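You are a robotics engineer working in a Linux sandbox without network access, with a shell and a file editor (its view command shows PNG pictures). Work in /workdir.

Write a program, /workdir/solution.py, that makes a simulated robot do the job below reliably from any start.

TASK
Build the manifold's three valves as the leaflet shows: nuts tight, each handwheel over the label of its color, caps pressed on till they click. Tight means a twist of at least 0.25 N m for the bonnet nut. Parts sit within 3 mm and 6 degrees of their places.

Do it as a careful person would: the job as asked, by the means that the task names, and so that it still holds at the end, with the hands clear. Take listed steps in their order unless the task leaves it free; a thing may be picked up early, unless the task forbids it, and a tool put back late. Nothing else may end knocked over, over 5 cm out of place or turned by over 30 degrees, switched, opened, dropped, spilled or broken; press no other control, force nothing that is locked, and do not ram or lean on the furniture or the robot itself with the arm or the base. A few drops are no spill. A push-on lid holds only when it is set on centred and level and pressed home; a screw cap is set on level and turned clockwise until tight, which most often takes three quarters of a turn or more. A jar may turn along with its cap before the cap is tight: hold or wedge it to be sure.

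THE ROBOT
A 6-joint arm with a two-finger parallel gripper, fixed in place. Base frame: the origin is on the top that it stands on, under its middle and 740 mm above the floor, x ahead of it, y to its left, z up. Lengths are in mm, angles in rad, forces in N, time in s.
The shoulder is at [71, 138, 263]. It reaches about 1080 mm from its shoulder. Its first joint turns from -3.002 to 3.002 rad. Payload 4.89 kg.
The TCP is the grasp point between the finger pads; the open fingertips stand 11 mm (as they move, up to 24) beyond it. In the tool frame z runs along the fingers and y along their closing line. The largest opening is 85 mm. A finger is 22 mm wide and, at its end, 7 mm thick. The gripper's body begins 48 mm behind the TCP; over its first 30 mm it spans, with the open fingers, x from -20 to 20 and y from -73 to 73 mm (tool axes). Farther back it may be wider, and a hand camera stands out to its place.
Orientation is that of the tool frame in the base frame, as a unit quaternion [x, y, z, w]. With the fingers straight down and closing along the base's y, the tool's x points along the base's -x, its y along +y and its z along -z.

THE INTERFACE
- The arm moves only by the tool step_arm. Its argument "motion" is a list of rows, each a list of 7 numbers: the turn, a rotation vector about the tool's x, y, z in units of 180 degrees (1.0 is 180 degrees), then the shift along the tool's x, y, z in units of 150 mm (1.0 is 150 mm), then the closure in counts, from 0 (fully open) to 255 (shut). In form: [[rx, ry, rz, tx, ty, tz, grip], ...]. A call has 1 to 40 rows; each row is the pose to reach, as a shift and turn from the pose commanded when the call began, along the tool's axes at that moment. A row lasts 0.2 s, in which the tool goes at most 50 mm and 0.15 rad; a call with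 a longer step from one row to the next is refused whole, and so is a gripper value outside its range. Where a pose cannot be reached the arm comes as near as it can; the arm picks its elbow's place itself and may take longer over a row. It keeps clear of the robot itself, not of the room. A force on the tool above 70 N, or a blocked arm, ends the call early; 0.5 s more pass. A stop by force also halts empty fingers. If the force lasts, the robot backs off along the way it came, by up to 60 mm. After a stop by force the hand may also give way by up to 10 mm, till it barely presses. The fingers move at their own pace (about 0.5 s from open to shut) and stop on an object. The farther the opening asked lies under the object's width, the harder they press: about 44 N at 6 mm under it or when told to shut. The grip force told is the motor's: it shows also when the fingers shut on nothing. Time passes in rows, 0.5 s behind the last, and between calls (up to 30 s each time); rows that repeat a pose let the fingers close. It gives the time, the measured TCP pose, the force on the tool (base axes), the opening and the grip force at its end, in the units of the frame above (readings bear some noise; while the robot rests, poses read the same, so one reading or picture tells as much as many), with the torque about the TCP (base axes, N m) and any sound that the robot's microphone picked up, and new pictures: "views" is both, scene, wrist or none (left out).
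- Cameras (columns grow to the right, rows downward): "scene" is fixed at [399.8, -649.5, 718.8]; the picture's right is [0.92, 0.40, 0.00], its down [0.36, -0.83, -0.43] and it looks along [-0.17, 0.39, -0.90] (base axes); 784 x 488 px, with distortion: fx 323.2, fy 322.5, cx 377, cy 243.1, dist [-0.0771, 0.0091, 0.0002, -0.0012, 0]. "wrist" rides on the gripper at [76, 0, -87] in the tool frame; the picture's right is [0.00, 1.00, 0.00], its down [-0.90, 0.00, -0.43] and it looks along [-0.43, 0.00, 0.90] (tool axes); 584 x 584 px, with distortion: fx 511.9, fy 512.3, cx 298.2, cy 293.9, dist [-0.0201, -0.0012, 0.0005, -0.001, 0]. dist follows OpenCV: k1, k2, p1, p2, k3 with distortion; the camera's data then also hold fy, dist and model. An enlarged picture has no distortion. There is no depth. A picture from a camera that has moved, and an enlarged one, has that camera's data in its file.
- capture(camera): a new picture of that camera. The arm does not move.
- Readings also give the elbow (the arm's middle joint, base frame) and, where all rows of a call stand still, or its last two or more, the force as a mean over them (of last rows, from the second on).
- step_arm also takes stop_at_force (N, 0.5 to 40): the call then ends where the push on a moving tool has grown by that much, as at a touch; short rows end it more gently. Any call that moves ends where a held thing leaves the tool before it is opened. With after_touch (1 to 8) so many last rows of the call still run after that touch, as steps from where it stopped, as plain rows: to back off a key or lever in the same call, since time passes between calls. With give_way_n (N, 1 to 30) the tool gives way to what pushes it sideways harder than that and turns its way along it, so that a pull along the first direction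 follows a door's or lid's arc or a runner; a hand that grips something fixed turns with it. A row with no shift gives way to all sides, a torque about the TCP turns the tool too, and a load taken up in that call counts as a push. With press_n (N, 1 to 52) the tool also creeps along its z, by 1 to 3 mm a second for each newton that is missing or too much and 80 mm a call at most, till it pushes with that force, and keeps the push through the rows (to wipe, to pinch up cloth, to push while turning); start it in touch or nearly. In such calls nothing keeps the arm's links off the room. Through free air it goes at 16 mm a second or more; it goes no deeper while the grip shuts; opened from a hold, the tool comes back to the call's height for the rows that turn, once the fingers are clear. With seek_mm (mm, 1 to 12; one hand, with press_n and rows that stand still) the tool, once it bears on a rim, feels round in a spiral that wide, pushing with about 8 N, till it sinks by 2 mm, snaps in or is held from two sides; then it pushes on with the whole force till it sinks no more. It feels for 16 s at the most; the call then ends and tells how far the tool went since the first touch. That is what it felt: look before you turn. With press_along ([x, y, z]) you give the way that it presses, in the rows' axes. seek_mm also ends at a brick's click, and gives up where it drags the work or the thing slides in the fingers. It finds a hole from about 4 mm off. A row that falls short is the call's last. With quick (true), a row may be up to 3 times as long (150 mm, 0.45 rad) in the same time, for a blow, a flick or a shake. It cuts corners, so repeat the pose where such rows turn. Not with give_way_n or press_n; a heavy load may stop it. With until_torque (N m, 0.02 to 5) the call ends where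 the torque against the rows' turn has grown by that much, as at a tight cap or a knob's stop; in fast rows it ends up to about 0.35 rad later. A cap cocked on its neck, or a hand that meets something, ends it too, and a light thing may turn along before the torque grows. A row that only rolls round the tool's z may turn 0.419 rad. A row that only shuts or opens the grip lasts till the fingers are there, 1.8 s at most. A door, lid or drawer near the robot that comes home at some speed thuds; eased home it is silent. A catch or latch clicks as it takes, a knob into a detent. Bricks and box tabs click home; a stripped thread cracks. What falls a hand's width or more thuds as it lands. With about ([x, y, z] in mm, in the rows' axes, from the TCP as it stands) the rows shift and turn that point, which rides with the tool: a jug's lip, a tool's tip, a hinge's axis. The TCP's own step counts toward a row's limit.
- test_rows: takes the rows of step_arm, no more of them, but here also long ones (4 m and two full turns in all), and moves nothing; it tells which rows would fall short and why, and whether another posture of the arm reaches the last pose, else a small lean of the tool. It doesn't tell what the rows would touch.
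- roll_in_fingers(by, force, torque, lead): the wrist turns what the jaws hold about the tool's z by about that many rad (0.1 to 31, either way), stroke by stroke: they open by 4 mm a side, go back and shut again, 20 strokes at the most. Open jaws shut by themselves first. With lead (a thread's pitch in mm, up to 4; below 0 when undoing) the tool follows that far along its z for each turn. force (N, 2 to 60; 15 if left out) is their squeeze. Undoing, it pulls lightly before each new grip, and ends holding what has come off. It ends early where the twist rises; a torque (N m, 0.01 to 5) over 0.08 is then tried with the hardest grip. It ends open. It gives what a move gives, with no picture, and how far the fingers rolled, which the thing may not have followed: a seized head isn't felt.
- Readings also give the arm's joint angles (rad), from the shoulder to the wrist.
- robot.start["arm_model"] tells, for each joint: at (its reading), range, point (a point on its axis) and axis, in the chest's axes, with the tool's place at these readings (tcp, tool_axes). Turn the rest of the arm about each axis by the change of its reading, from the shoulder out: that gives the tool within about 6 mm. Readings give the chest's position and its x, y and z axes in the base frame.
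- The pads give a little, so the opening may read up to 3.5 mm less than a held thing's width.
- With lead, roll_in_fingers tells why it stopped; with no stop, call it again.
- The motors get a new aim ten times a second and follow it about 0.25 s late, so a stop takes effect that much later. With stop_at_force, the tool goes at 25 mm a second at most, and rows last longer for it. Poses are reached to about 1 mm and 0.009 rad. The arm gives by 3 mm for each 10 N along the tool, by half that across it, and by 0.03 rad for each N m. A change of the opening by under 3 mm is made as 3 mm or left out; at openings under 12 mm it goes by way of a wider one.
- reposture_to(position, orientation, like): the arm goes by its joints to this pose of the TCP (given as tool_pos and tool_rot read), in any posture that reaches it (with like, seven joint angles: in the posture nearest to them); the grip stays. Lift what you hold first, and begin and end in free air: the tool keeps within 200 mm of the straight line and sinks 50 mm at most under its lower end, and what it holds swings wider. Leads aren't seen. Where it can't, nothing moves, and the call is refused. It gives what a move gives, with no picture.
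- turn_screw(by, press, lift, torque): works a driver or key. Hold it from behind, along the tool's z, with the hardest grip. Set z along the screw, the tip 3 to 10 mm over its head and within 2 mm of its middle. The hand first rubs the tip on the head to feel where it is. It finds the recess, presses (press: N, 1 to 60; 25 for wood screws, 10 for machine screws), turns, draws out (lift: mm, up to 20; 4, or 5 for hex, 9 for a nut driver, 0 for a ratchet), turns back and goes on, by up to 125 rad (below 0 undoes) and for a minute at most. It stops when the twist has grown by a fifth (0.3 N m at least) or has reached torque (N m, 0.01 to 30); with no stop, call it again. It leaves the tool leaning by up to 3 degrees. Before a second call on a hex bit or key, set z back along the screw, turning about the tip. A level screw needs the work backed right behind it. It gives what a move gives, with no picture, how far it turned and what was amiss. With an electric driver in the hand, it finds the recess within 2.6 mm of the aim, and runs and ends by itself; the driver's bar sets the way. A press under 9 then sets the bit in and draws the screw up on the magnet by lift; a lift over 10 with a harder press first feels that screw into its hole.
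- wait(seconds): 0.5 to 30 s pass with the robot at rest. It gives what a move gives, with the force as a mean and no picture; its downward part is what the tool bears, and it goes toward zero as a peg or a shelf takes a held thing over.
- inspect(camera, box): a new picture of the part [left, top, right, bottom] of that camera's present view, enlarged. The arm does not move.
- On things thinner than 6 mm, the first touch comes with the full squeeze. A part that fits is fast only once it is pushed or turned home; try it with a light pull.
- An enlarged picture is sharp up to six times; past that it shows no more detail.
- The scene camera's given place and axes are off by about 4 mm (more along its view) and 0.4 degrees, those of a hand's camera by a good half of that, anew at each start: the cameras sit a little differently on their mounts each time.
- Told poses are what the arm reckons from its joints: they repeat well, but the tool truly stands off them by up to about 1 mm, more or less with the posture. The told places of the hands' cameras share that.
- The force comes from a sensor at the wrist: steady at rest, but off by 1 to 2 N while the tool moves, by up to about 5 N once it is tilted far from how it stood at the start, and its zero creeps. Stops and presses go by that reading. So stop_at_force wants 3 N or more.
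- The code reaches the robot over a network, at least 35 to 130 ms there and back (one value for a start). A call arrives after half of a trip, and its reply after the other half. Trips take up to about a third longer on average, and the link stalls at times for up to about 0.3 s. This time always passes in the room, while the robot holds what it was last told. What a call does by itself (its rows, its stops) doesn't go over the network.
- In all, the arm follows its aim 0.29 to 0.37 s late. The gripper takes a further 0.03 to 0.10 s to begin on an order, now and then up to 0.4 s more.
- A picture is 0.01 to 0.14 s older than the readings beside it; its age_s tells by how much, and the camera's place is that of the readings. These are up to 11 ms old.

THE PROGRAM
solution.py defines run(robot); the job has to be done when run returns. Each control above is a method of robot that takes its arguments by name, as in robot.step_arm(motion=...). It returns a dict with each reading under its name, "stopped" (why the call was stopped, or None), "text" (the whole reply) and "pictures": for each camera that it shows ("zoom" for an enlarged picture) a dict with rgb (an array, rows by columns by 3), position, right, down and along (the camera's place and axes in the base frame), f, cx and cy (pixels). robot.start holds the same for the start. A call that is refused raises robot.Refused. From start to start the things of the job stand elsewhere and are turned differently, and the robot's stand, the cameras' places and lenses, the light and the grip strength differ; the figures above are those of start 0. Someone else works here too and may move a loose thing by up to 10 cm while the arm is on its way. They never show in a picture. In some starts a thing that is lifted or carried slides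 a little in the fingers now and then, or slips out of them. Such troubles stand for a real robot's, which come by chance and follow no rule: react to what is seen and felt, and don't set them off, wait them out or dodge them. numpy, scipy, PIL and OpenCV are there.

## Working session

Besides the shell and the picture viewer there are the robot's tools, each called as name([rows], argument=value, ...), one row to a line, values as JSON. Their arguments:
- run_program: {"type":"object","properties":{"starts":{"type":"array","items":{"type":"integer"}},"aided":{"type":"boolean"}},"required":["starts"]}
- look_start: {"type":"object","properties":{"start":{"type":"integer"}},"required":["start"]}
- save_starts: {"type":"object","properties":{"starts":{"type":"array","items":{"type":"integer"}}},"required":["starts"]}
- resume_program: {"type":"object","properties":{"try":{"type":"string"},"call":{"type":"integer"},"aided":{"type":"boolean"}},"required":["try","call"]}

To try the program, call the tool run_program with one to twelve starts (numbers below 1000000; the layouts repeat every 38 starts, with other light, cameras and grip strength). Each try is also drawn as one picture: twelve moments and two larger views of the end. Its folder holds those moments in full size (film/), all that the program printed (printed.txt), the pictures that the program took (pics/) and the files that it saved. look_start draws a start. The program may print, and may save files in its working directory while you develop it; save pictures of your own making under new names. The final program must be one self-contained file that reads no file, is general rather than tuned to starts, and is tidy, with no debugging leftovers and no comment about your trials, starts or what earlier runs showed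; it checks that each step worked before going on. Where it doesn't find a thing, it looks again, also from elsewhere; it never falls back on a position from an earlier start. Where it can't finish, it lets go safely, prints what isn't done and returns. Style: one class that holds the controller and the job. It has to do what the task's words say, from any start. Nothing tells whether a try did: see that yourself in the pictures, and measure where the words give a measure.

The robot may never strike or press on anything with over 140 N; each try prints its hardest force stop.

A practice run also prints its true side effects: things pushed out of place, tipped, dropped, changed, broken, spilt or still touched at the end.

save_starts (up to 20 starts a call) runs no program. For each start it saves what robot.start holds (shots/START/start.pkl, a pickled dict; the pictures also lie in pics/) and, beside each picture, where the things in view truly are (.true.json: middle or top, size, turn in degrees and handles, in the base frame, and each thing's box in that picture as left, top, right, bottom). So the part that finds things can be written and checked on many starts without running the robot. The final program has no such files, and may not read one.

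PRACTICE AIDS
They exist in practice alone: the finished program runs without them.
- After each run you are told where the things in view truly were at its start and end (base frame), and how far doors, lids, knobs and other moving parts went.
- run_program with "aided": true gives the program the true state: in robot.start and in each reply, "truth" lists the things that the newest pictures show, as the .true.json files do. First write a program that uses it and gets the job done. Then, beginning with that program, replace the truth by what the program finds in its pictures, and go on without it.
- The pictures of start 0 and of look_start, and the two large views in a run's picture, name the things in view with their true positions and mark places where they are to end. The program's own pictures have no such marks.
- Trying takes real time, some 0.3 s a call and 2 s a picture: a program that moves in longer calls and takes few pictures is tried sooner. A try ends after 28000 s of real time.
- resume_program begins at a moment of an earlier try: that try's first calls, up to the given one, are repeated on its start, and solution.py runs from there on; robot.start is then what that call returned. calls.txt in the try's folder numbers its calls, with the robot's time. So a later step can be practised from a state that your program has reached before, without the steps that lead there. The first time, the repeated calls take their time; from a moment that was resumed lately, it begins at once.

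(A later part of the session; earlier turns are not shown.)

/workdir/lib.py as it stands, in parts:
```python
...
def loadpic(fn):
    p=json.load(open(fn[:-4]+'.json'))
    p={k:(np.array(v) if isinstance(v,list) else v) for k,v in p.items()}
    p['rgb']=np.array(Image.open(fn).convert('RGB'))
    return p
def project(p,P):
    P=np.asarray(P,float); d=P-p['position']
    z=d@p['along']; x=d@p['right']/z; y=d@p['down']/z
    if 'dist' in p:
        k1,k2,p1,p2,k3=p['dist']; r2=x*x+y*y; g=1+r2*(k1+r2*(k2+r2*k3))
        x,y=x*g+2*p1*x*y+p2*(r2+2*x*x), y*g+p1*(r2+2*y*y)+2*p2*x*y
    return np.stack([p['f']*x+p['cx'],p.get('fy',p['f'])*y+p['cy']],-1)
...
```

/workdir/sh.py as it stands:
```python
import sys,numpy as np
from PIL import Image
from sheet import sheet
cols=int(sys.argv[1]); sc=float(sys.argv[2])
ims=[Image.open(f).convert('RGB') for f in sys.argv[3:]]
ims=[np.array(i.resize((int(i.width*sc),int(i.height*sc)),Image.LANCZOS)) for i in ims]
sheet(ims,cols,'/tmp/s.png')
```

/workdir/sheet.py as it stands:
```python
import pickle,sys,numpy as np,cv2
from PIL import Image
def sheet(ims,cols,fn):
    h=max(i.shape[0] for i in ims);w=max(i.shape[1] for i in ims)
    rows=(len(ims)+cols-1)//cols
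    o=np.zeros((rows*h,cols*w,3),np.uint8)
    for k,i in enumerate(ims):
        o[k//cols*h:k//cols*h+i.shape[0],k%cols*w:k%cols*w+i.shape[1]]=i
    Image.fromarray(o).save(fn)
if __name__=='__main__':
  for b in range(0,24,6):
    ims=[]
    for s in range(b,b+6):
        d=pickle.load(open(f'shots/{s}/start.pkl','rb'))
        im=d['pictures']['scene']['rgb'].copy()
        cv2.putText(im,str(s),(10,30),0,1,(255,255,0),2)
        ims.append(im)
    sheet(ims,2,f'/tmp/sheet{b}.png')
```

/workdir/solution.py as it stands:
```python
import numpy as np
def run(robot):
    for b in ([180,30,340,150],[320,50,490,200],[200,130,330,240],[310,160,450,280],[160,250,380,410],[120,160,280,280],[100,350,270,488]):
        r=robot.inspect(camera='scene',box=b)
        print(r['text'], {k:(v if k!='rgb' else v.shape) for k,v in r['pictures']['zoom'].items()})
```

View /tmp/s.png

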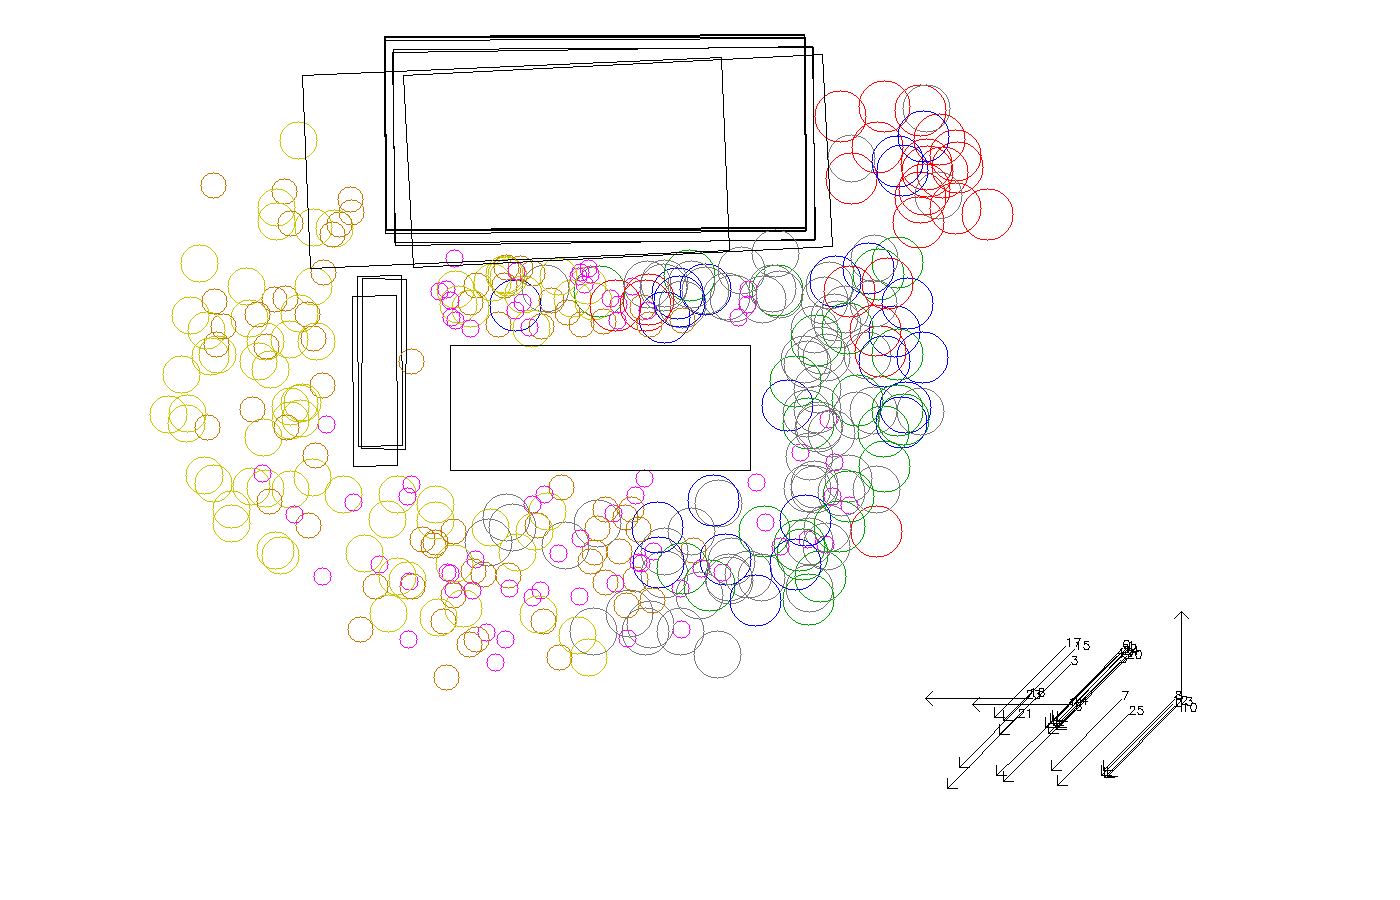

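```bash
cd /workdir; cat > base.py <<'E'
import numpy as np, cv2, pickle
from scipy.spatial.transform import Rotation as Rot
def down(a):
    c,s=np.cos(a),np.sin(a)
    return np.array([[c,s,0],[s,-c,0],[0,0,-1.]])
class B:
    def __init__(s,robot,grip=0):
        s.robot=robot; s.r=robot.start; s.grip=grip
    @property
    def p(s): return np.array(s.r['tool_pos'],float)
    @property
    def R(s): return Rot.from_quat(s.r['tool_rot']).as_matrix()
    def log(s,tag=''):
        r=s.r
        print(tag,'t',r['time_s'],r['tool_pos'],r['tool_rot'],'F',r['force'],'M',r['moment'],'w',r['width'],r['finger_force'],'q',r['joint angles'],'STOP' if r['stopped'] else '',r['stopped'] or '', '|'.join(l for l in r['text'].split('\n') if l.split(':')[0] not in ('time_s','tool_pos','tool_rot','force','moment','width','finger_force','joint angles','elbow','chest position','chest axes')))
    def rows(s,poses,step=45,ang=.14):
        p0,R0=s.p,s.R; out=[]; pa,Ra=p0,R0
        for pb,Rb in poses:
            pb=np.array(pb,float)
            rv=Rot.from_matrix(Ra.T@Rb).as_rotvec()
            n=max(1,int(np.ceil(max(np.linalg.norm(pb-pa)/step,np.linalg.norm(rv)/ang))))
            for i in range(1,n+1):
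                p=pa+(pb-pa)*i/n; R=Ra@Rot.from_rotvec(rv*i/n).as_matrix()
                out.append([*(Rot.from_matrix(R0.T@R).as_rotvec()/np.pi),*(R0.T@(p-p0)/150),s.grip])
            pa,Ra=pb,Rb
        return [[float(v) for v in r] for r in out]
    def go(s,p,R=None,step=45,ang=.14,hold=0,**kw):
        R=s.R if R is None else R
        rows=s.rows([(p,R)],step,ang)
        rows+=[rows[-1]]*hold
        while len(rows)>40:
            s.r=s.robot.step_arm(motion=rows[:40],**{k:v for k,v in kw.items() if k!='views'})
            if s.r['stopped']: return s.r
            rows=s.rows([(p,R)],step,ang); rows+=[rows[-1]]*hold
        s.r=s.robot.step_arm(motion=rows,**kw)
        return s.r
    def jaws(s,w,n=1,**kw):
        s.grip=float(np.clip(255*(1-w/85),0,255))
        s.r=s.robot.step_arm(motion=[[0,0,0,0,0,0,s.grip]]*n,**kw)
        return s.r
    def zoom(s,P,half=49):
        c=s.cam(); d=np.array(P)-c[0]
        u=298.2+512*(d@c[1])/(d@c[3]); v=293.9+512*(d@c[2])/(d@c[3])
        return s.robot.inspect(camera='wrist',box=[int(u-half),int(v-half),int(u+half),int(v+half)])
    def cam(s):
        R=s.R
        return s.p+R@[76,0,-87],R@[0,1,0],R@[-.903,0,-.429],R@[-.429,0,.903]
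E
cat > probe.py <<'E'
def run(robot):
    b=B(robot)
    print(robot.start.keys())
    T=robot.start['truth']
    print(type(T))
    a=np.radians(150)
    b.go([300,-400,300],down(a)); b.log()
    # manifold
    M=np.array([186,-630,55.])
    for k,(P,z) in enumerate([(M,180),([265,-544,32],120),([371,-603,11],100),([154,-381,8],100),([449,-774,8],100),([451,-514,8],100)]):
        P=np.array(P,float)
        b.go([*b.p[:2],200]); 
        b.go([P[0],P[1],200],down(a)); b.log()
        b.go([P[0],P[1],z],down(a),views='wrist'); b.log()
        r=b.zoom(P,80)
        if k==0: print(b.r.get('truth'))
    # side views
    for P in ([403,-472,32],[371,-603,11],[154,-381,8],[451,-514,8],[449,-774,8],M):
        P=np.array(P,float)
        b.go([*b.p[:2],220]); 
        R=down(np.radians(110))
        p=P+R[:,0]*(110 if P[2]<50 else 130); p[2]=220
        b.go(p,R); p[2]=85+(20 if P[2]>50 else 0)
        b.go(p,R,views='wrist'); b.log()
        r=b.zoom(P,70 if P[2]>20 else 50)
E
cat base.py probe.py > solution.py
```

```text
(no output)
```

run_program(starts=[13], aided=true)

```text
start 13: the program crashed; ended at 35 s after 29 calls; force stops 0; side effects: none; picture: runs/005_start13/film.png
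truly, at the start (base frame, mm): valve cartridge middle [265.0, -544.0, 32.0], turned 88.0 degrees; chrome cover middle [371.0, -603.0, 11.0], turned -110.0 degrees; blue handwheel middle [-223.0, -582.0, 8.0], turned 66.0 degrees; valve cartridge middle [263.0, -931.0, 32.0], turned 78.0 degrees; chrome cover middle [-27.0, -390.0, 11.0], turned -46.0 degrees; red handwheel middle [86.0, -662.0, 8.0], turned 19.0 degrees; valve cartridge middle [403.0, -472.0, 32.0], turned 92.0 degrees; chrome cover middle [-30.0, -510.0, 11.0], turned -114.0 degrees; green handwheel middle [154.0, -381.0, 8.0], turned -2.0 degrees; bonnet nut middle [368.0, -888.0, 8.0], turned -116.0 degrees; stem cap middle [451.0, -514.0, 8.0], turned -3.0 degrees; bonnet nut middle [184.0, -784.0, 8.0], turned -164.0 degrees; stem cap middle [9.0, -598.0, 8.0], turned -58.0 degrees; bonnet nut middle [449.0, -774.0, 8.0], turned 69.0 degrees; stem cap middle [455.0, -632.0, 8.0], turned -117.0 degrees
truly, at the end (base frame, mm): valve cartridge middle [265.0, -544.0, 32.0], turned 88.0 degrees; chrome cover middle [371.0, -603.0, 11.0], turned -110.0 degrees; blue handwheel middle [-223.0, -582.0, 8.0], turned 66.0 degrees; valve cartridge middle [263.0, -931.0, 32.0], turned 78.0 degrees; chrome cover middle [-27.0, -390.0, 11.0], turned -46.0 degrees; red handwheel middle [86.0, -662.0, 8.0], turned 19.0 degrees; valve cartridge middle [403.0, -472.0, 32.0], turned 92.0 degrees; chrome cover middle [-30.0, -510.0, 11.0], turned -114.0 degrees; green handwheel middle [154.0, -381.0, 8.0], turned -2.0 degrees; bonnet nut middle [368.0, -888.0, 8.0], turned -116.0 degrees; stem cap middle [451.0, -514.0, 8.0], turned -3.0 degrees; bonnet nut middle [184.0, -784.0, 8.0], turned -164.0 degrees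; stem cap middle [9.0, -598.0, 8.0], turned -58.0 degrees; bonnet nut middle [449.0, -774.0, 8.0], turned 69.0 degrees; stem cap middle [455.0, -632.0, 8.0], turned -117.0 degrees; cartridge holder middle [318.0, -799.0, 9.0], turned 135.0 degrees
 0.1] M [-0.04, 0.07, 0.0] w 85.1 0.0 q [-1.295, 0.672, 0.0, 1.599, 2.271, 1.569, -0.773]   joints allow a turn about the tool's z of: [3.84, -2.269]
 t 17.1 [154.0, -381.0, 199.6] [0.258, 0.966, -0.001, 0.002] F [0.3, -0.1, 0.0] M [0.0, 0.04, -0.01] w 85.1 0.0 q [-1.679, -0.089, 0.0, 2.334, 2.246, 1.567, -1.157]   joints allow a turn about the tool's z of: [4.189, -1.745]
 t 18.4 [153.6, -381.3, 100.0] [0.258, 0.966, 0.0, -0.001] F [0.3, 0.3, 0.3] M [-0.05, 0.03, 0.01] w 85.1 0.0 q [-1.677, 0.173, 0.0, 2.443, 2.616, 1.573, -1.154]   joints allow a turn about the tool's z of: [4.189, -1.92]
 t 22.6 [447.9, -774.7, 197.9] [0.262, 0.965, 0.002, -0.002] F [0.1, 0.3, 0.3] M [-0.06, 0.02, 0.0] w 85.1 0.0 q [-1.262, 1.042, 0.0, 0.623, 1.66, 1.571, -0.731]   joints allow a turn about the tool's z of: [3.665, -2.269]
 t 23.9 [449.0, -774.1, 100.5] [0.258, 0.966, 0.001, -0.001] F [0.3, 0.3, -0.1] M [-0.05, 0.05, 0.0] w 85.1 0.1 q [-1.26, 1.107, 0.0, 0.749, 1.854, 1.569, -0.74]   joints allow a turn about the tool's z of: [3.665, -2.269]
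 t 28.0 [451.1, -514.3, 200.0] [0.258, 0.966, 0.001, -0.001] F [0.1, 0.0, 0.0] M [-0.02, 0.0, -0.01] w 85.1 0.0 q [-1.131, 0.476, 0.0, 1.627, 2.1, 1.569, -0.607]   joints allow a turn about the tool's z of: [3.665, -2.443]
 t 30.1 [450.7, -513.3, 100.5] [0.258, 0.966, 0.001, 0.0] F [0.8, 0.1, 0.0] M [-0.01, 0.1, 0.0] w 85.1 0.0 q [-1.129, 0.614, 0.0, 1.707, 2.321, 1.569, -0.607]   joints allow a turn about the tool's z of: [3.665, -2.443]
 t 34.5 [364.6, -369.0, 85.1] [0.573, 0.819, 0.0, 0.0] F [0.2, 0.0, 0.2] M [-0.01, 0.04, 0.0] w 85.1 0.0 q [-1.164, 0.367, 0.0, 2.22, 2.585, 1.571, 0.056]   joints allow a turn about the tool's z of: [2.967, -2.967]
Traceback (most recent call last):
  File "solution.py", line 72, in run
    r=b.zoom(P,70 if P[2]>20 else 50)
  File "solution.py", line 44, in zoom
    return s.robot.inspect(camera='wrist',box=[int(u-half),int(v-half),int(u+half),int(v+half)])
           ~~~~~~~~~~~~~~~^^^^^^^^^^^^^^^^^^^^^^^^^^^^^^^^^^^^^^^^^^^^^^^^^^^^^^^^^^^^^^^^^^^^^^
Refused: 631 is not a number from 0 to 584
```

```bash
cd /workdir; head -c 3000 runs/005_start13/printed.txt; ls runs/005_start13/pics/*.png; python3 sh.py 4 0.7 $(ls runs/005_start13/pics/*.png | tail -n +3 | head -12)
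```

```text
dict_keys(['stopped', 'text', 'time_s', 'tool_pos', 'tool_rot', 'force', 'moment', 'width', 'finger_force', 'joint angles', 'elbow', 'chest position', 'chest axes', 'truth', 'pictures', 'arm_model'])
<class 'list'>
 t 2.1 [300.2, -399.6, 299.7] [0.258, 0.966, 0.001, 0.001] F [0.3, 0.3, 0.0] M [-0.04, 0.05, -0.01] w 85.1 0.0 q [-1.323, -0.042, 0.0, 1.995, 1.953, 1.569, -0.799]   joints allow a turn about the tool's z of: [3.84, -2.269]
 t 5.3 [184.6, -629.8, 199.3] [0.258, 0.966, 0.001, -0.001] F [0.3, 0.6, 0.1] M [-0.09, 0.06, -0.01] w 85.1 0.0 q [-1.585, 0.468, 0.0, 1.641, 2.107, 1.571, -1.063]   joints allow a turn about the tool's z of: [4.014, -1.92]
 t 6.2 [186.9, -629.9, 181.2] [0.261, 0.965, -0.001, 0.003] F [0.2, 0.2, 0.3] M [-0.03, 0.03, 0.02] w 85.1 0.1 q [-1.585, 0.489, 0.0, 1.663, 2.157, 1.564, -1.054]   joints allow a turn about the tool's z of: [4.014, -1.92]
[{'name': 'valve cartridge', 'centre': [265.0, -544.0, 32.0], 'size': [26.0, 26.0, 64.0], 'yaw': 88.0, 'tilt': 0, 'foot_top_z': [0.0, 64.0]}, {'name': 'chrome cover', 'centre': [371.0, -603.0, 11.0], 'size': [49.0, 49.0, 22.0], 'yaw': -110.0, 'tilt': 0, 'foot_top_z': [0.0, 22.0]}, {'name': 'blue handwheel', 'centre': [-223.0, -582.0, 8.0], 'size': [53.0, 53.0, 16.0], 'yaw': 66.0, 'tilt': 0, 'foot_top_z': [0.0, 16.0]}, {'name': 'valve cartridge', 'centre': [263.0, -931.0, 32.0], 'size': [26.0, 26.0, 64.0], 'yaw': 78.0, 'tilt': 0, 'foot_top_z': [0.0, 64.0]}, {'name': 'chrome cover', 'centre': [-27.0, -390.0, 11.0], 'size': [49.0, 49.0, 22.0], 'yaw': -46.0, 'tilt': 0, 'foot_top_z': [0.0, 22.0]}, {'name': 'red handwheel', 'centre': [86.0, -662.0, 8.0], 'size': [53.0, 53.0, 16.0], 'yaw': 19.0, 'tilt': 0, 'foot_top_z': [0.0, 16.0]}, {'name': 'valve cartridge', 'centre': [403.0, -472.0, 32.0], 'size':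 [26.0, 26.0, 64.0], 'yaw': 92.0, 'tilt': 0, 'foot_top_z': [0.0, 64.0]}, {'name': 'chrome cover', 'centre': [-30.0, -510.0, 11.0], 'size': [49.0, 49.0, 22.0], 'yaw': -114.0, 'tilt': 0, 'foot_top_z': [0.0, 22.0]}, {'name': 'green handwheel', 'centre': [154.0, -381.0, 8.0], 'size': [53.0, 53.0, 16.0], 'yaw': -2.0, 'tilt': 0, 'foot_top_z': [0.0, 16.0]}, {'name': 'bonnet nut', 'centre': [368.0, -888.0, 8.0], 'size': [39.0, 39.0, 16.0], 'yaw': -116.0, 'tilt': 0, 'foot_top_z': [0.0, 16.0]}, {'name': 'stem cap', 'centre': [451.0, -514.0, 8.0], 'size': [18.0, 18.0, 16.0], 'yaw': -3.0, 'tilt': 0, 'foot_top_z': [0.0, 16.0]}, {'name': 'bonnet nut', 'centre': [184.0, -784.0, 8.0], 'size': [39.0, 39.0, 16.0], 'yaw': -164.0, 'tilt': 0, 'foot_top_z': [0.0, 16.0]}, {'name': 'stem cap', 'centre': [9.0, -598.0, 8.0], 'size': [18.0, 18.0, 16.0], 'yaw': -58.0, 'tilt': 0, 'foot_top_z': [0.0, 16.0]}, {'name': 'bonnet nut', 'centre': [449.0, -774.0, 8.0], 'size': [39.0, 39.0, 16.0], 'yaw': 69.0, 'tilt': 0, 'foot_top_z': [0.0, 16.0]}, {'name': 'stem cap', 'centre': [455.0, -632.0, 8.0], 'size': [18.0, 18.0, 16.0], 'yaw': -117.0, 'tilt': 0, 'foot_top_z': [0.0, 16.0]}, {'name': 'leaflet', 'centre': [4.0, -809.0, 1runs/005_start13/pics/000_scene.png
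runs/005_start13/pics/000_wrist.png
runs/005_start13/pics/005_wrist.png
runs/005_start13/pics/006_zoom.png
runs/005_start13/pics/009_wrist.png
runs/005_start13/pics/010_zoom.png
runs/005_start13/pics/014_wrist.png
runs/005_start13/pics/015_zoom.png
runs/005_start13/pics/019_wrist.png
runs/005_start13/pics/020_zoom.png
runs/005_start13/pics/024_wrist.png
runs/005_start13/pics/025_zoom.png
runs/005_start13/pics/029_wrist.png
runs/005_start13/pics/030_zoom.png
runs/005_start13/pics/034_wrist.png
```

View /tmp/s.png

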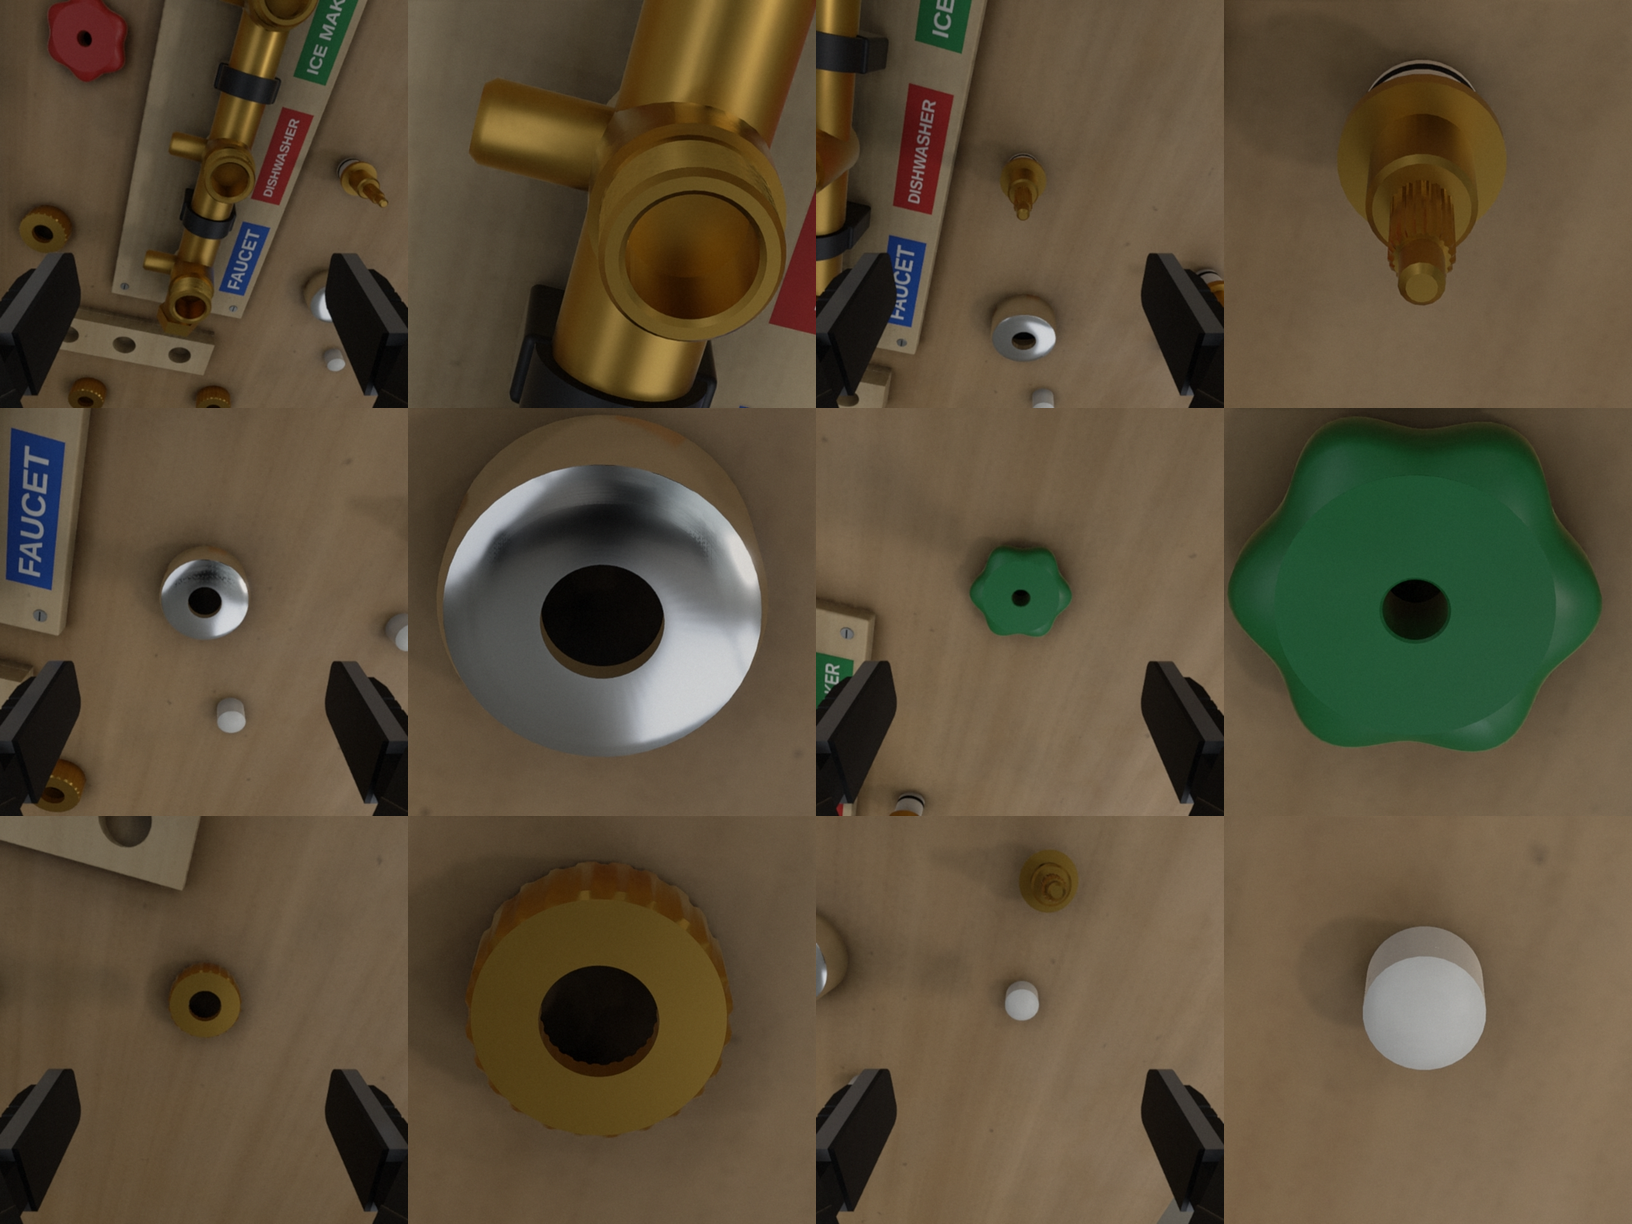

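```bash
cd /workdir; python3 - <<'E'
s=open('base.py').read()
s=s.replace("        return s.robot.inspect(","        u=np.clip(u,half,584-half); v=np.clip(v,half,584-half)\n        return s.robot.inspect(")
s=s.replace("'chest axes')))","'chest axes',\"joints allow a turn about the tool's z of\")))")
open('base.py','w').write(s)
E
cat > probe.py <<'E'
def run(robot):
    b=B(robot)
    M=np.array([186,-630,45.])
    for P,a,z,dist,half in (([403,-472,32],120,55,40,125),([451,-514,8],80,50,30,60),([154,-381,8],20,60,40,110),([371,-603,11],80,85,60,90),([449,-774,8],70,60,40,90),(M,45,100,60,120)):
        P=np.array(P,float)
        b.go([*b.p[:2],220]); 
        R0=down(np.radians(a)); R=R0@Rot.from_rotvec([0,-np.radians(48),0]).as_matrix()
        p=P+R0[:,0]*dist; p[2]=220
        b.go(p,R); p[2]=z
        b.go(p,R,views='wrist',hold=2); b.log()
        r=b.zoom(P,half)
    b.go([*b.p[:2],220]); 
E
cat base.py probe.py > solution.py
```

```text
(no output)
```

run_program(starts=[13])

```text
start 13: the program ran to its end; ended at 34 s after 25 calls; force stops 0; side effects: none; picture: runs/006_start13/film.png
truly, at the start (base frame, mm): valve cartridge middle [265.0, -544.0, 32.0], turned 88.0 degrees; chrome cover middle [371.0, -603.0, 11.0], turned -110.0 degrees; blue handwheel middle [-223.0, -582.0, 8.0], turned 66.0 degrees; valve cartridge middle [263.0, -931.0, 32.0], turned 78.0 degrees; chrome cover middle [-27.0, -390.0, 11.0], turned -46.0 degrees; red handwheel middle [86.0, -662.0, 8.0], turned 19.0 degrees; valve cartridge middle [403.0, -472.0, 32.0], turned 92.0 degrees; chrome cover middle [-30.0, -510.0, 11.0], turned -114.0 degrees; green handwheel middle [154.0, -381.0, 8.0], turned -2.0 degrees; bonnet nut middle [368.0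, -888.0, 8.0], turned -116.0 degrees; stem cap middle [451.0, -514.0, 8.0], turned -3.0 degrees; bonnet nut middle [184.0, -784.0, 8.0], turned -164.0 degrees; stem cap middle [9.0, -598.0, 8.0], turned -58.0 degrees; bonnet nut middle [449.0, -774.0, 8.0], turned 69.0 degrees; stem cap middle [455.0, -632.0, 8.0], turned -117.0 degrees
truly, at the end (base frame, mm): valve cartridge middle [265.0, -544.0, 32.0], turned 88.0 degrees; chrome cover middle [371.0, -603.0, 11.0], turned -110.0 degrees; blue handwheel middle [-223.0, -582.0, 8.0], turned 66.0 degrees; valve cartridge middle [263.0, -931.0, 32.0], turned 78.0 degrees; chrome cover middle [-27.0, -390.0, 11.0], turned -46.0 degrees; red handwheel middle [86.0, -662.0, 8.0], turned 19.0 degrees; valve cartridge middle [404.0, -472.0, 32.0], turned 91.0 degrees; chrome cover middle [-30.0, -510.0, 11.0], turned -114.0 degrees; green handwheel middle [154.0, -381.0, 8.0], turned -2.0 degrees; bonnet nut middle [368.0, -888.0, 8.0], turned -116.0 degrees; stem cap middle [451.0, -514.0, 8.0], turned -3.0 degrees; bonnet nut middle [184.0, -784.0, 8.0], turned -164.0 degrees; stem cap middle [9.0, -598.0, 8.0], turned -58.0 degrees; bonnet nut middle [449.0, -774.0, 8.0], turned 69.0 degrees; cartridge holder middle [318.0, -799.0, 9.0], turned 135.0 degrees; leaflet middle [4.0, -809.0, 133.0], turned 135.0 degrees
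 t 5.2 [383.0, -437.3, 67.0] [0.456, 0.791, -0.205, 0.353] F [0.2, -1.6, 1.6] M [0.33, 0.04, 0.07] w 85.1 0.0 q [-1.255, 0.848, 0.0, 2.412, 4.089, 1.417, -0.141]   out of reach, approached as far as the arm can: row 4 (row 4: the arm would meet the robot's body; short by 13.0 mm and 0.0 rad)
 t 10.3 [456.0, -484.8, 49.8] [0.699, 0.588, -0.312, 0.261] F [-0.3, -0.7, 0.2] M [0.1, -0.09, 0.01] w 85.1 0.0 q [-0.881, 0.885, 0.0, 2.0, 3.51, 2.171, 0.663]   mean force: [0.07, -0.96, 0.8]
 t 16.1 [191.6, -367.5, 60.2] [0.9, 0.159, -0.4, 0.069] F [-0.1, 0.5, -1.3] M [-0.12, 0.09, 0.03] w 85.1 0.2 q [-1.112, 0.578, 0.0, 2.368, 2.824, 2.4, 1.733]   mean force: [0.04, 0.4, -1.37]
 t 21.6 [382.1, -544.0, 85.2] [0.699, 0.588, -0.311, 0.263] F [-0.2, -0.7, 0.5] M [0.14, -0.1, 0.01] w 85.1 0.0 q [-1.072, 0.805, 0.0, 2.056, 3.578, 2.049, 0.489]   mean force: [-0.09, -0.77, -0.01]
 t 26.8 [462.7, -736.5, 59.4] [0.749, 0.523, -0.333, 0.234] F [0.1, -0.3, 0.1] M [0.06, -0.07, -0.03] w 85.1 0.1 q [-1.07, 1.101, 0.0, 1.311, 3.046, 2.164, 0.654]   mean force: [0.12, -0.37, -0.22]
 t 32.2 [228.6, -587.2, 100.7] [0.845, 0.35, -0.374, 0.156] F [-0.5, 0.3, -0.8] M [-0.1, -0.03, 0.03] w 85.1 0.1 q [-1.248, 0.733, 0.0, 2.0, 3.194, 2.293, 0.932]   mean force: [-0.37, 0.13, -1.08]
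```

```bash
cd /workdir; python3 sh.py 3 0.9 $(ls runs/006_start13/pics/*zoom.png)
```

```text
(no output)
```

View /tmp/s.png

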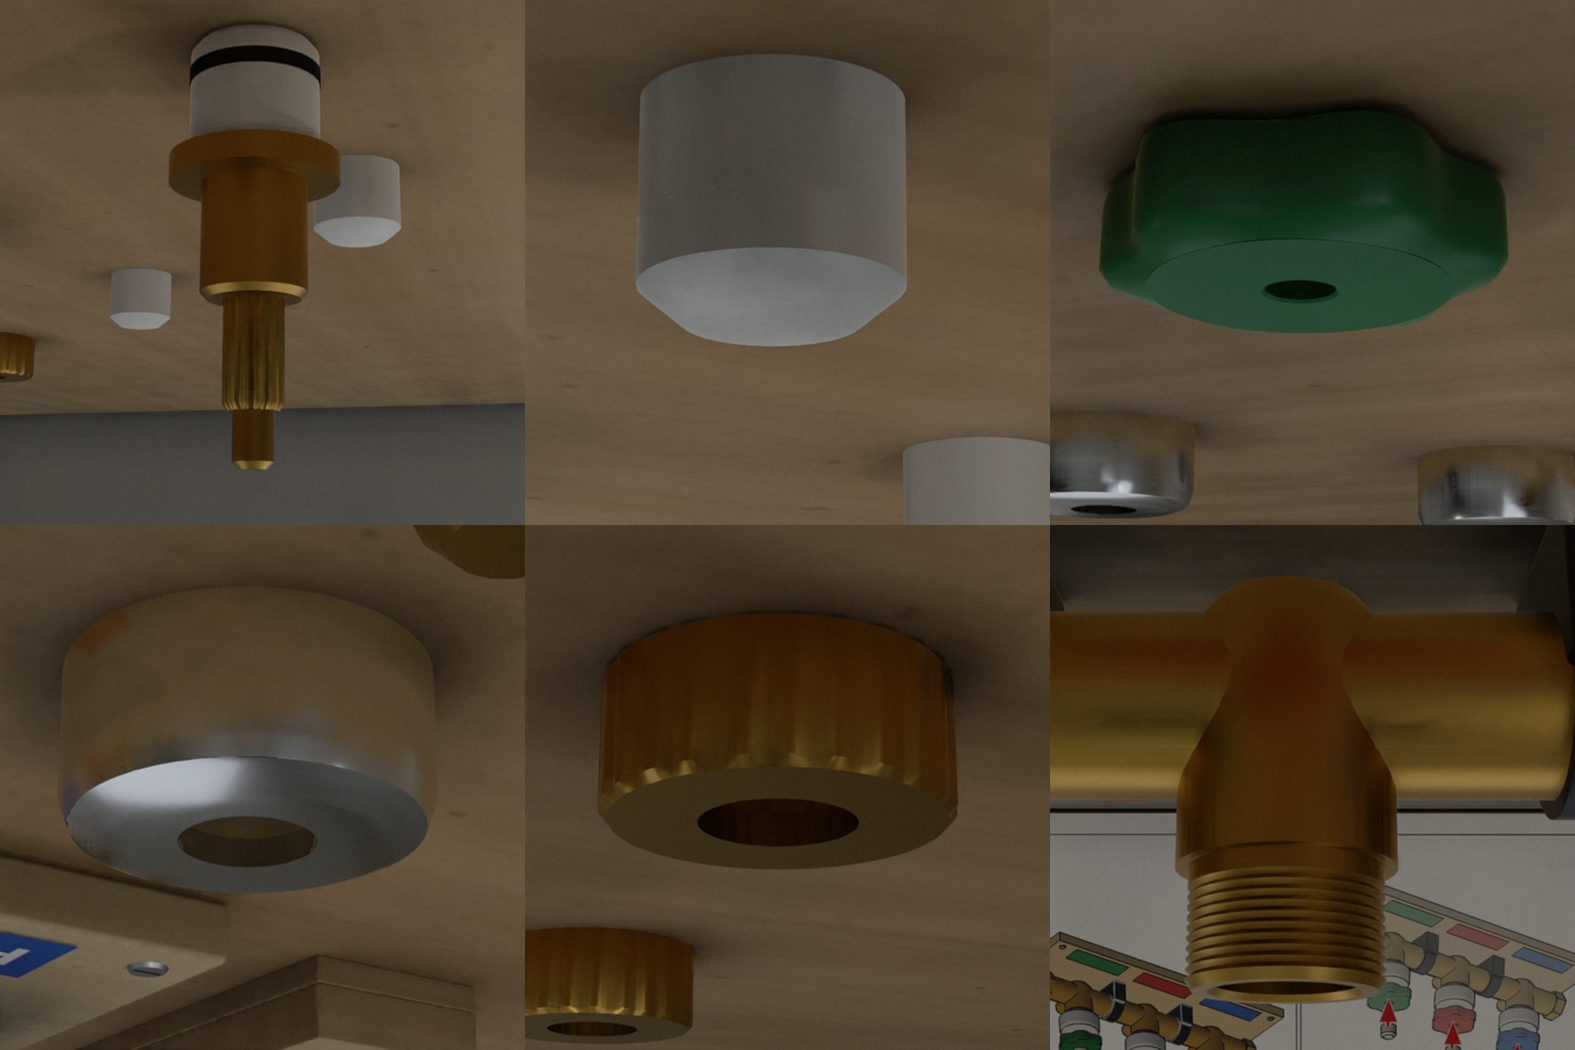

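```bash
cd /workdir; cat > meas.py <<'E'
from lib import *
from sheet import sheet
import glob
fs=sorted(glob.glob('runs/006_start13/pics/*zoom.png'))
Ps=[[403.5,-472],[451,-514],[154,-381],[371,-603],[449,-774],[186,-630]]
ims=[]
for f,P,(z0,z1) in zip(fs,Ps,[(-5,70),(-5,30),(-10,30),(-10,35),(-10,30),(10,85)]):
    p=loadpic(f); P=np.array(P+[0.]); d=P-p['position']; d[2]=0; d/=np.linalg.norm(d); e=np.array([d[1],-d[0],0])
    k=8
    A,Bz=np.meshgrid(np.arange(-32,32,1/k),np.arange(z0+75,z0,-1/k))
    X=P+A[...,None]*e+Bz[...,None]*np.array([0,0,1])
    uv=project(p,X).astype(np.float32); im=cv2.remap(p['rgb'],uv[...,0],uv[...,1],cv2.INTER_CUBIC)
    im=np.clip(im*1.6,0,255).astype(np.uint8)
    for z in range(z0,z0+75,5):
        y=int((z0+75-z)*k); cv2.line(im,(0,y),(511,y),(0,255,255) if z%10==0 else (0,120,120),1); cv2.putText(im,str(z),(0,y),0,.4,(255,255,255))
    for x in range(-30,31,5): cv2.line(im,((x+32)*k,0),((x+32)*k,600),(0,255,255) if x%10==0 else (0,120,120),1)
    ims.append(im); print(p['position'])
sheet(ims,3,'/tmp/s.png')
E
python3 meas.py
```

```text
[ 325.7 -338.6   68. ]
[ 476.4 -372.6   50.9]
[ 300.3 -329.    61.6]
[ 402.3 -431.3   86.4]
[ 502.6 -629.5   60.8]
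[ 310.7 -506.8  102.2]
```

View /tmp/s.png

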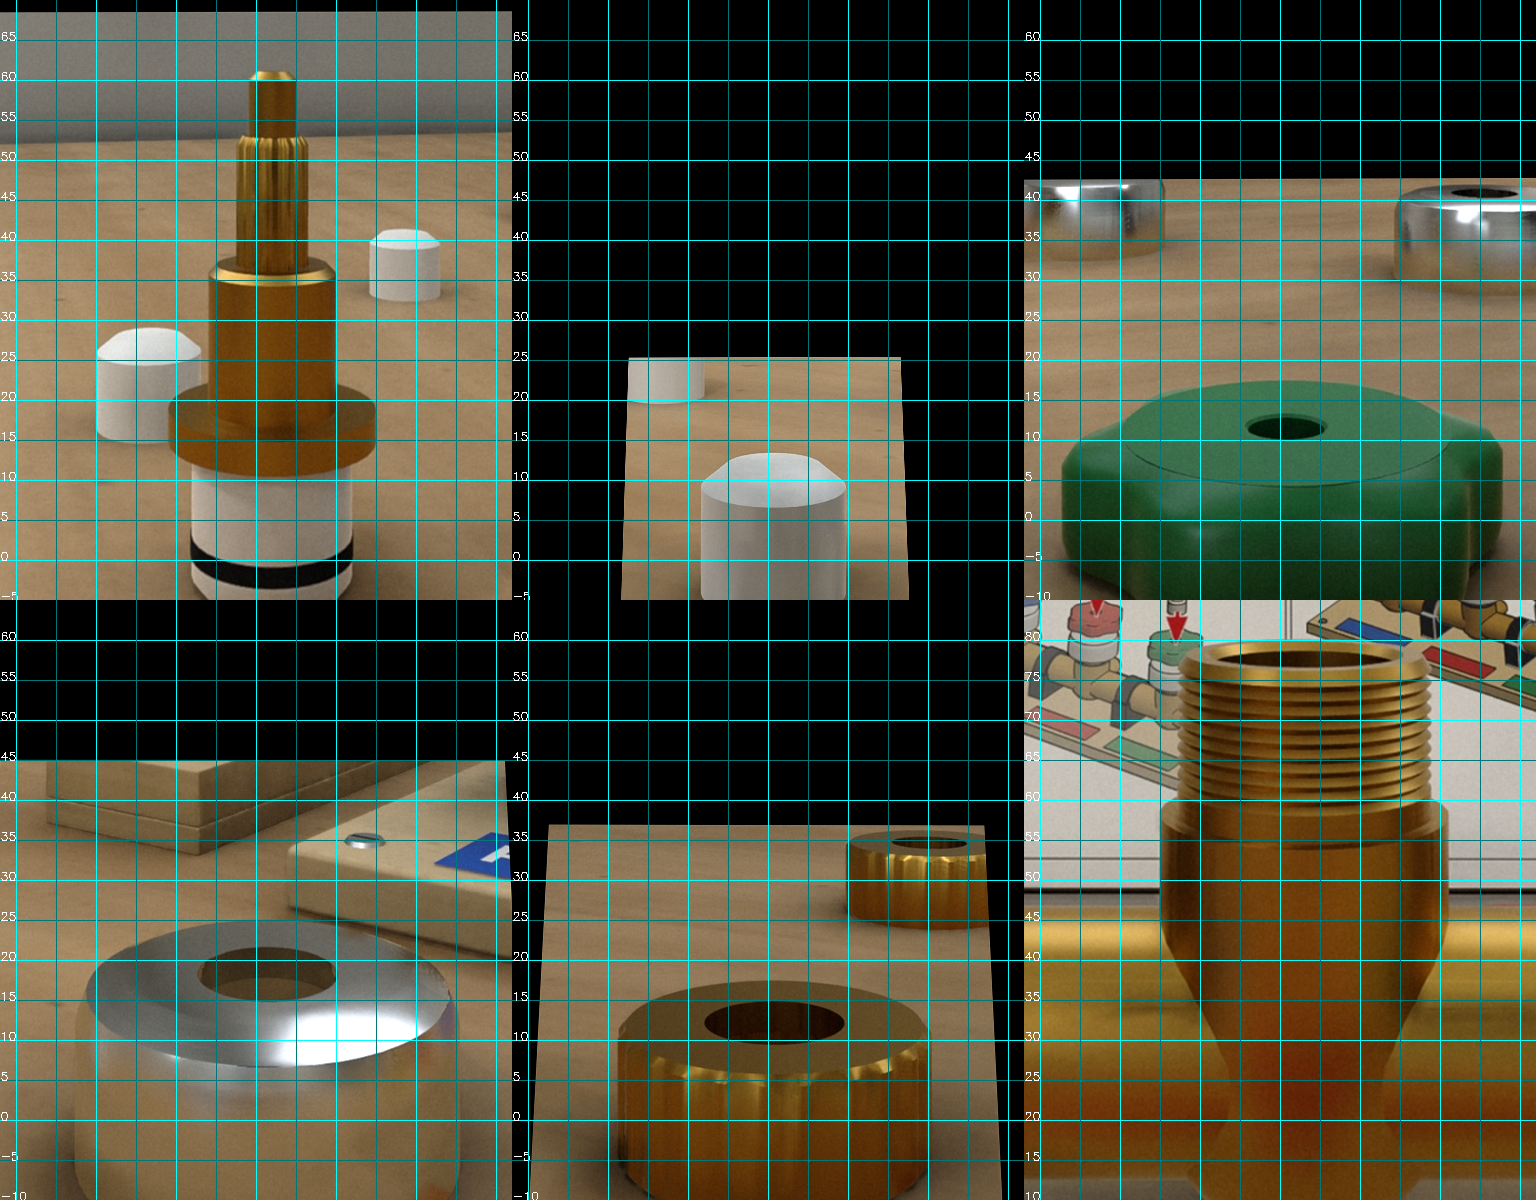

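```bash
cd /workdir; cat > probe.py <<'E'
def run(robot):
    b=B(robot)
    a=np.radians(135)
    P=np.array([330,-400,100.])
    b.go(P,down(a)); b.log('move')
    for i in range(2):
        b.r=robot.wait(seconds=.5); b.log('wait')
    for d in ([.3,0,0],[.3,0,0],[.3,0,0],[-.3,0,0],[-.3,0,0],[0,.5,0],[0,-.5,0],[0,0,20],[0,0,-20],[30,0,0],[-30,0,0]):
        b.r=robot.step_arm(motion=[[0,0,0,*[x/150 for x in d],0]]*2); b.log(str(d))
    for g in (0,60,100,130,160,185,205,230,255):
        b.grip=g
        b.go([330,-400,32],down(a),hold=3)
        b.go([330,-400,5],down(a),step=1.5,stop_at_force=4); b.log('touch %d'%g)
        b.go([330,-400,32],down(a))
    b.grip=0
    M=np.array([186,-630,0.])
    b.go([330,-400,200]);
    for z in (200,130):
      for an in (135,45,-45,225):
        b.go([186,-630,z],down(np.radians(an if an!=225 else 90)));
        b.go([186,-630,z],down(np.radians(an)),hold=2,views='wrist'); b.log()
        b.zoom([186,-630,82],90 if z==200 else 110)
E
cat base.py probe.py > solution.py
```

```text
(no output)
```

run_program(starts=[13], aided=true)

```text
start 13: the program ran to its end; ended at 107 s after 66 calls; force stops 0; side effects: none; picture: runs/007_start13/film.png
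truly, at the start (base frame, mm): valve cartridge middle [265.0, -544.0, 32.0], turned 88.0 degrees; chrome cover middle [371.0, -603.0, 11.0], turned -110.0 degrees; blue handwheel middle [-223.0, -582.0, 8.0], turned 66.0 degrees; valve cartridge middle [263.0, -931.0, 32.0], turned 78.0 degrees; chrome cover middle [-27.0, -390.0, 11.0], turned -46.0 degrees; red handwheel middle [86.0, -662.0, 8.0], turned 19.0 degrees; valve cartridge middle [403.0, -472.0, 32.0], turned 92.0 degrees; chrome cover middle [-30.0, -510.0, 11.0], turned -114.0 degrees; green handwheel middle [154.0, -381.0, 8.0], turned -2.0 degrees; bonnet nut middle [368.0, -888.0, 8.0], turned -116.0 degrees; stem cap middle [451.0, -514.0, 8.0], turned -3.0 degrees; bonnet nut middle [184.0, -784.0, 8.0], turned -164.0 degrees; stem cap middle [9.0, -598.0, 8.0], turned -58.0 degrees; bonnet nut middle [449.0, -774.0, 8.0], turned 69.0 degrees; stem cap middle [455.0, -632.0, 8.0], turned -117.0 degrees
truly, at the end (base frame, mm): valve cartridge middle [265.0, -544.0, 32.0], turned 88.0 degrees; chrome cover middle [371.0, -603.0, 11.0], turned -110.0 degrees; blue handwheel middle [-223.0, -582.0, 8.0], turned 66.0 degrees; valve cartridge middle [263.0, -931.0, 32.0], turned 78.0 degrees; chrome cover middle [-27.0, -390.0, 11.0], turned -46.0 degrees; red handwheel middle [86.0, -662.0, 8.0], turned 19.0 degrees; bonnet nut middle [184.0, -784.0, 8.0], turned -164.0 degrees; cartridge holder middle [318.0, -799.0, 9.0], turned 135.0 degrees; leaflet middle [4.0, -809.0, 133.0], turned 135.0 degrees
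ol got
touch 230 t 55.3 [330.6, -400.2, 24.0] [0.382, 0.924, 0.001, 0.0] F [0.5, 0.4, 0.6] M [-0.06, 0.06, 0.01] w 8.3 0.1 q [-1.258, 0.532, 0.0, 2.22, 2.752, 1.569, -0.475] STOP stopped in row 7: the force on the tool changed by as much as was asked; the commanded pose now lies on the row's line, as far along as the tool got stopped in row 7: the force on the tool changed by as much as was asked; the commanded pose now lies on the row's line, as far along as the tool got
touch 255 t 59.9 [330.2, -400.6, 23.7] [0.382, 0.924, 0.001, 0.0] F [0.1, 0.1, 0.4] M [-0.03, 0.04, 0.01] w 0.0 35.6 q [-1.258, 0.534, 0.0, 2.22, 2.752, 1.569, -0.475] STOP stopped in row 8: the force on the tool changed by as much as was asked; the commanded pose now lies on the row's line, as far along as the tool got stopped in row 8: the force on the tool changed by as much as was asked; the commanded pose now lies on the row's line, as far along as the tool got
 t 67.6 [185.2, -631.1, 199.7] [0.382, 0.924, 0.002, -0.001] F [0.6, 0.2, 0.2] M [-0.04, 0.09, 0.0] w 85.1 0.0 q [-1.585, 0.471, 0.0, 1.634, 2.1, 1.571, -0.801]   mean force: [0.42, 0.58, 0.04]
 t 72.1 [186.6, -630.3, 199.9] [0.924, 0.383, -0.004, 0.0] F [0.2, 0.4, 0.1] M [-0.08, 0.04, 0.0] w 85.1 0.1 q [-1.58, 0.468, 0.0, 1.641, 2.112, 1.578, 0.775]   mean force: [0.13, 0.36, -0.02]
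 t 76.5 [185.9, -630.0, 200.1] [0.925, -0.381, 0.0, 0.0] F [-0.2, 0.5, -0.1] M [-0.08, -0.02, -0.01] w 85.1 0.2 q [-1.585, 0.466, 0.0, 1.641, 2.107, 1.569, 2.339]   mean force: [0.0, 0.36, 0.14]
 t 85.2 [186.0, -629.7, 200.3] [-0.384, 0.924, 0.002, 0.0] F [0.2, 0.5, 0.0] M [-0.08, 0.04, 0.0] w 85.1 0.0 q [-1.583, 0.468, 0.0, 1.637, 2.101, 1.573, -2.37]   mean force: [0.16, 0.37, 0.1]
 t 89.6 [186.0, -629.7, 130.4] [0.383, 0.924, 0.001, 0.0] F [0.4, 0.3, 0.1] M [-0.07, 0.08, 0.01] w 85.1 0.0 q [-1.583, 0.562, 0.0, 1.7, 2.26, 1.571, -0.796]   mean force: [0.26, 0.39, 0.01]
 t 94.0 [185.7, -630.0, 130.1] [0.923, 0.386, 0.0, 0.002] F [0.3, 0.8, -0.2] M [-0.11, 0.06, -0.01] w 85.1 0.0 q [-1.585, 0.562, 0.0, 1.705, 2.271, 1.569, 0.764]   mean force: [0.26, 0.64, -0.01]
 t 98.5 [186.1, -630.3, 130.4] [0.924, -0.383, -0.001, 0.0] F [0.2, 0.6, -0.1] M [-0.11, 0.03, 0.01] w 85.1 0.1 q [-1.583, 0.564, 0.0, 1.698, 2.262, 1.574, 2.344]   mean force: [0.19, 0.56, 0.16]
 t 107.2 [186.2, -629.8, 129.7] [-0.384, 0.924, 0.001, 0.0] F [0.0, 0.5, 0.0] M [-0.08, 0.0, -0.01] w 85.1 0.0 q [-1.583, 0.564, 0.0, 1.7, 2.264, 1.573, -2.37]   mean force: [-0.01, 0.43, -0.08]
```

```bash
cd /workdir; python3 sh.py 4 0.65 $(ls runs/007_start13/pics/*zoom.png)
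```

```text
(no output)
```

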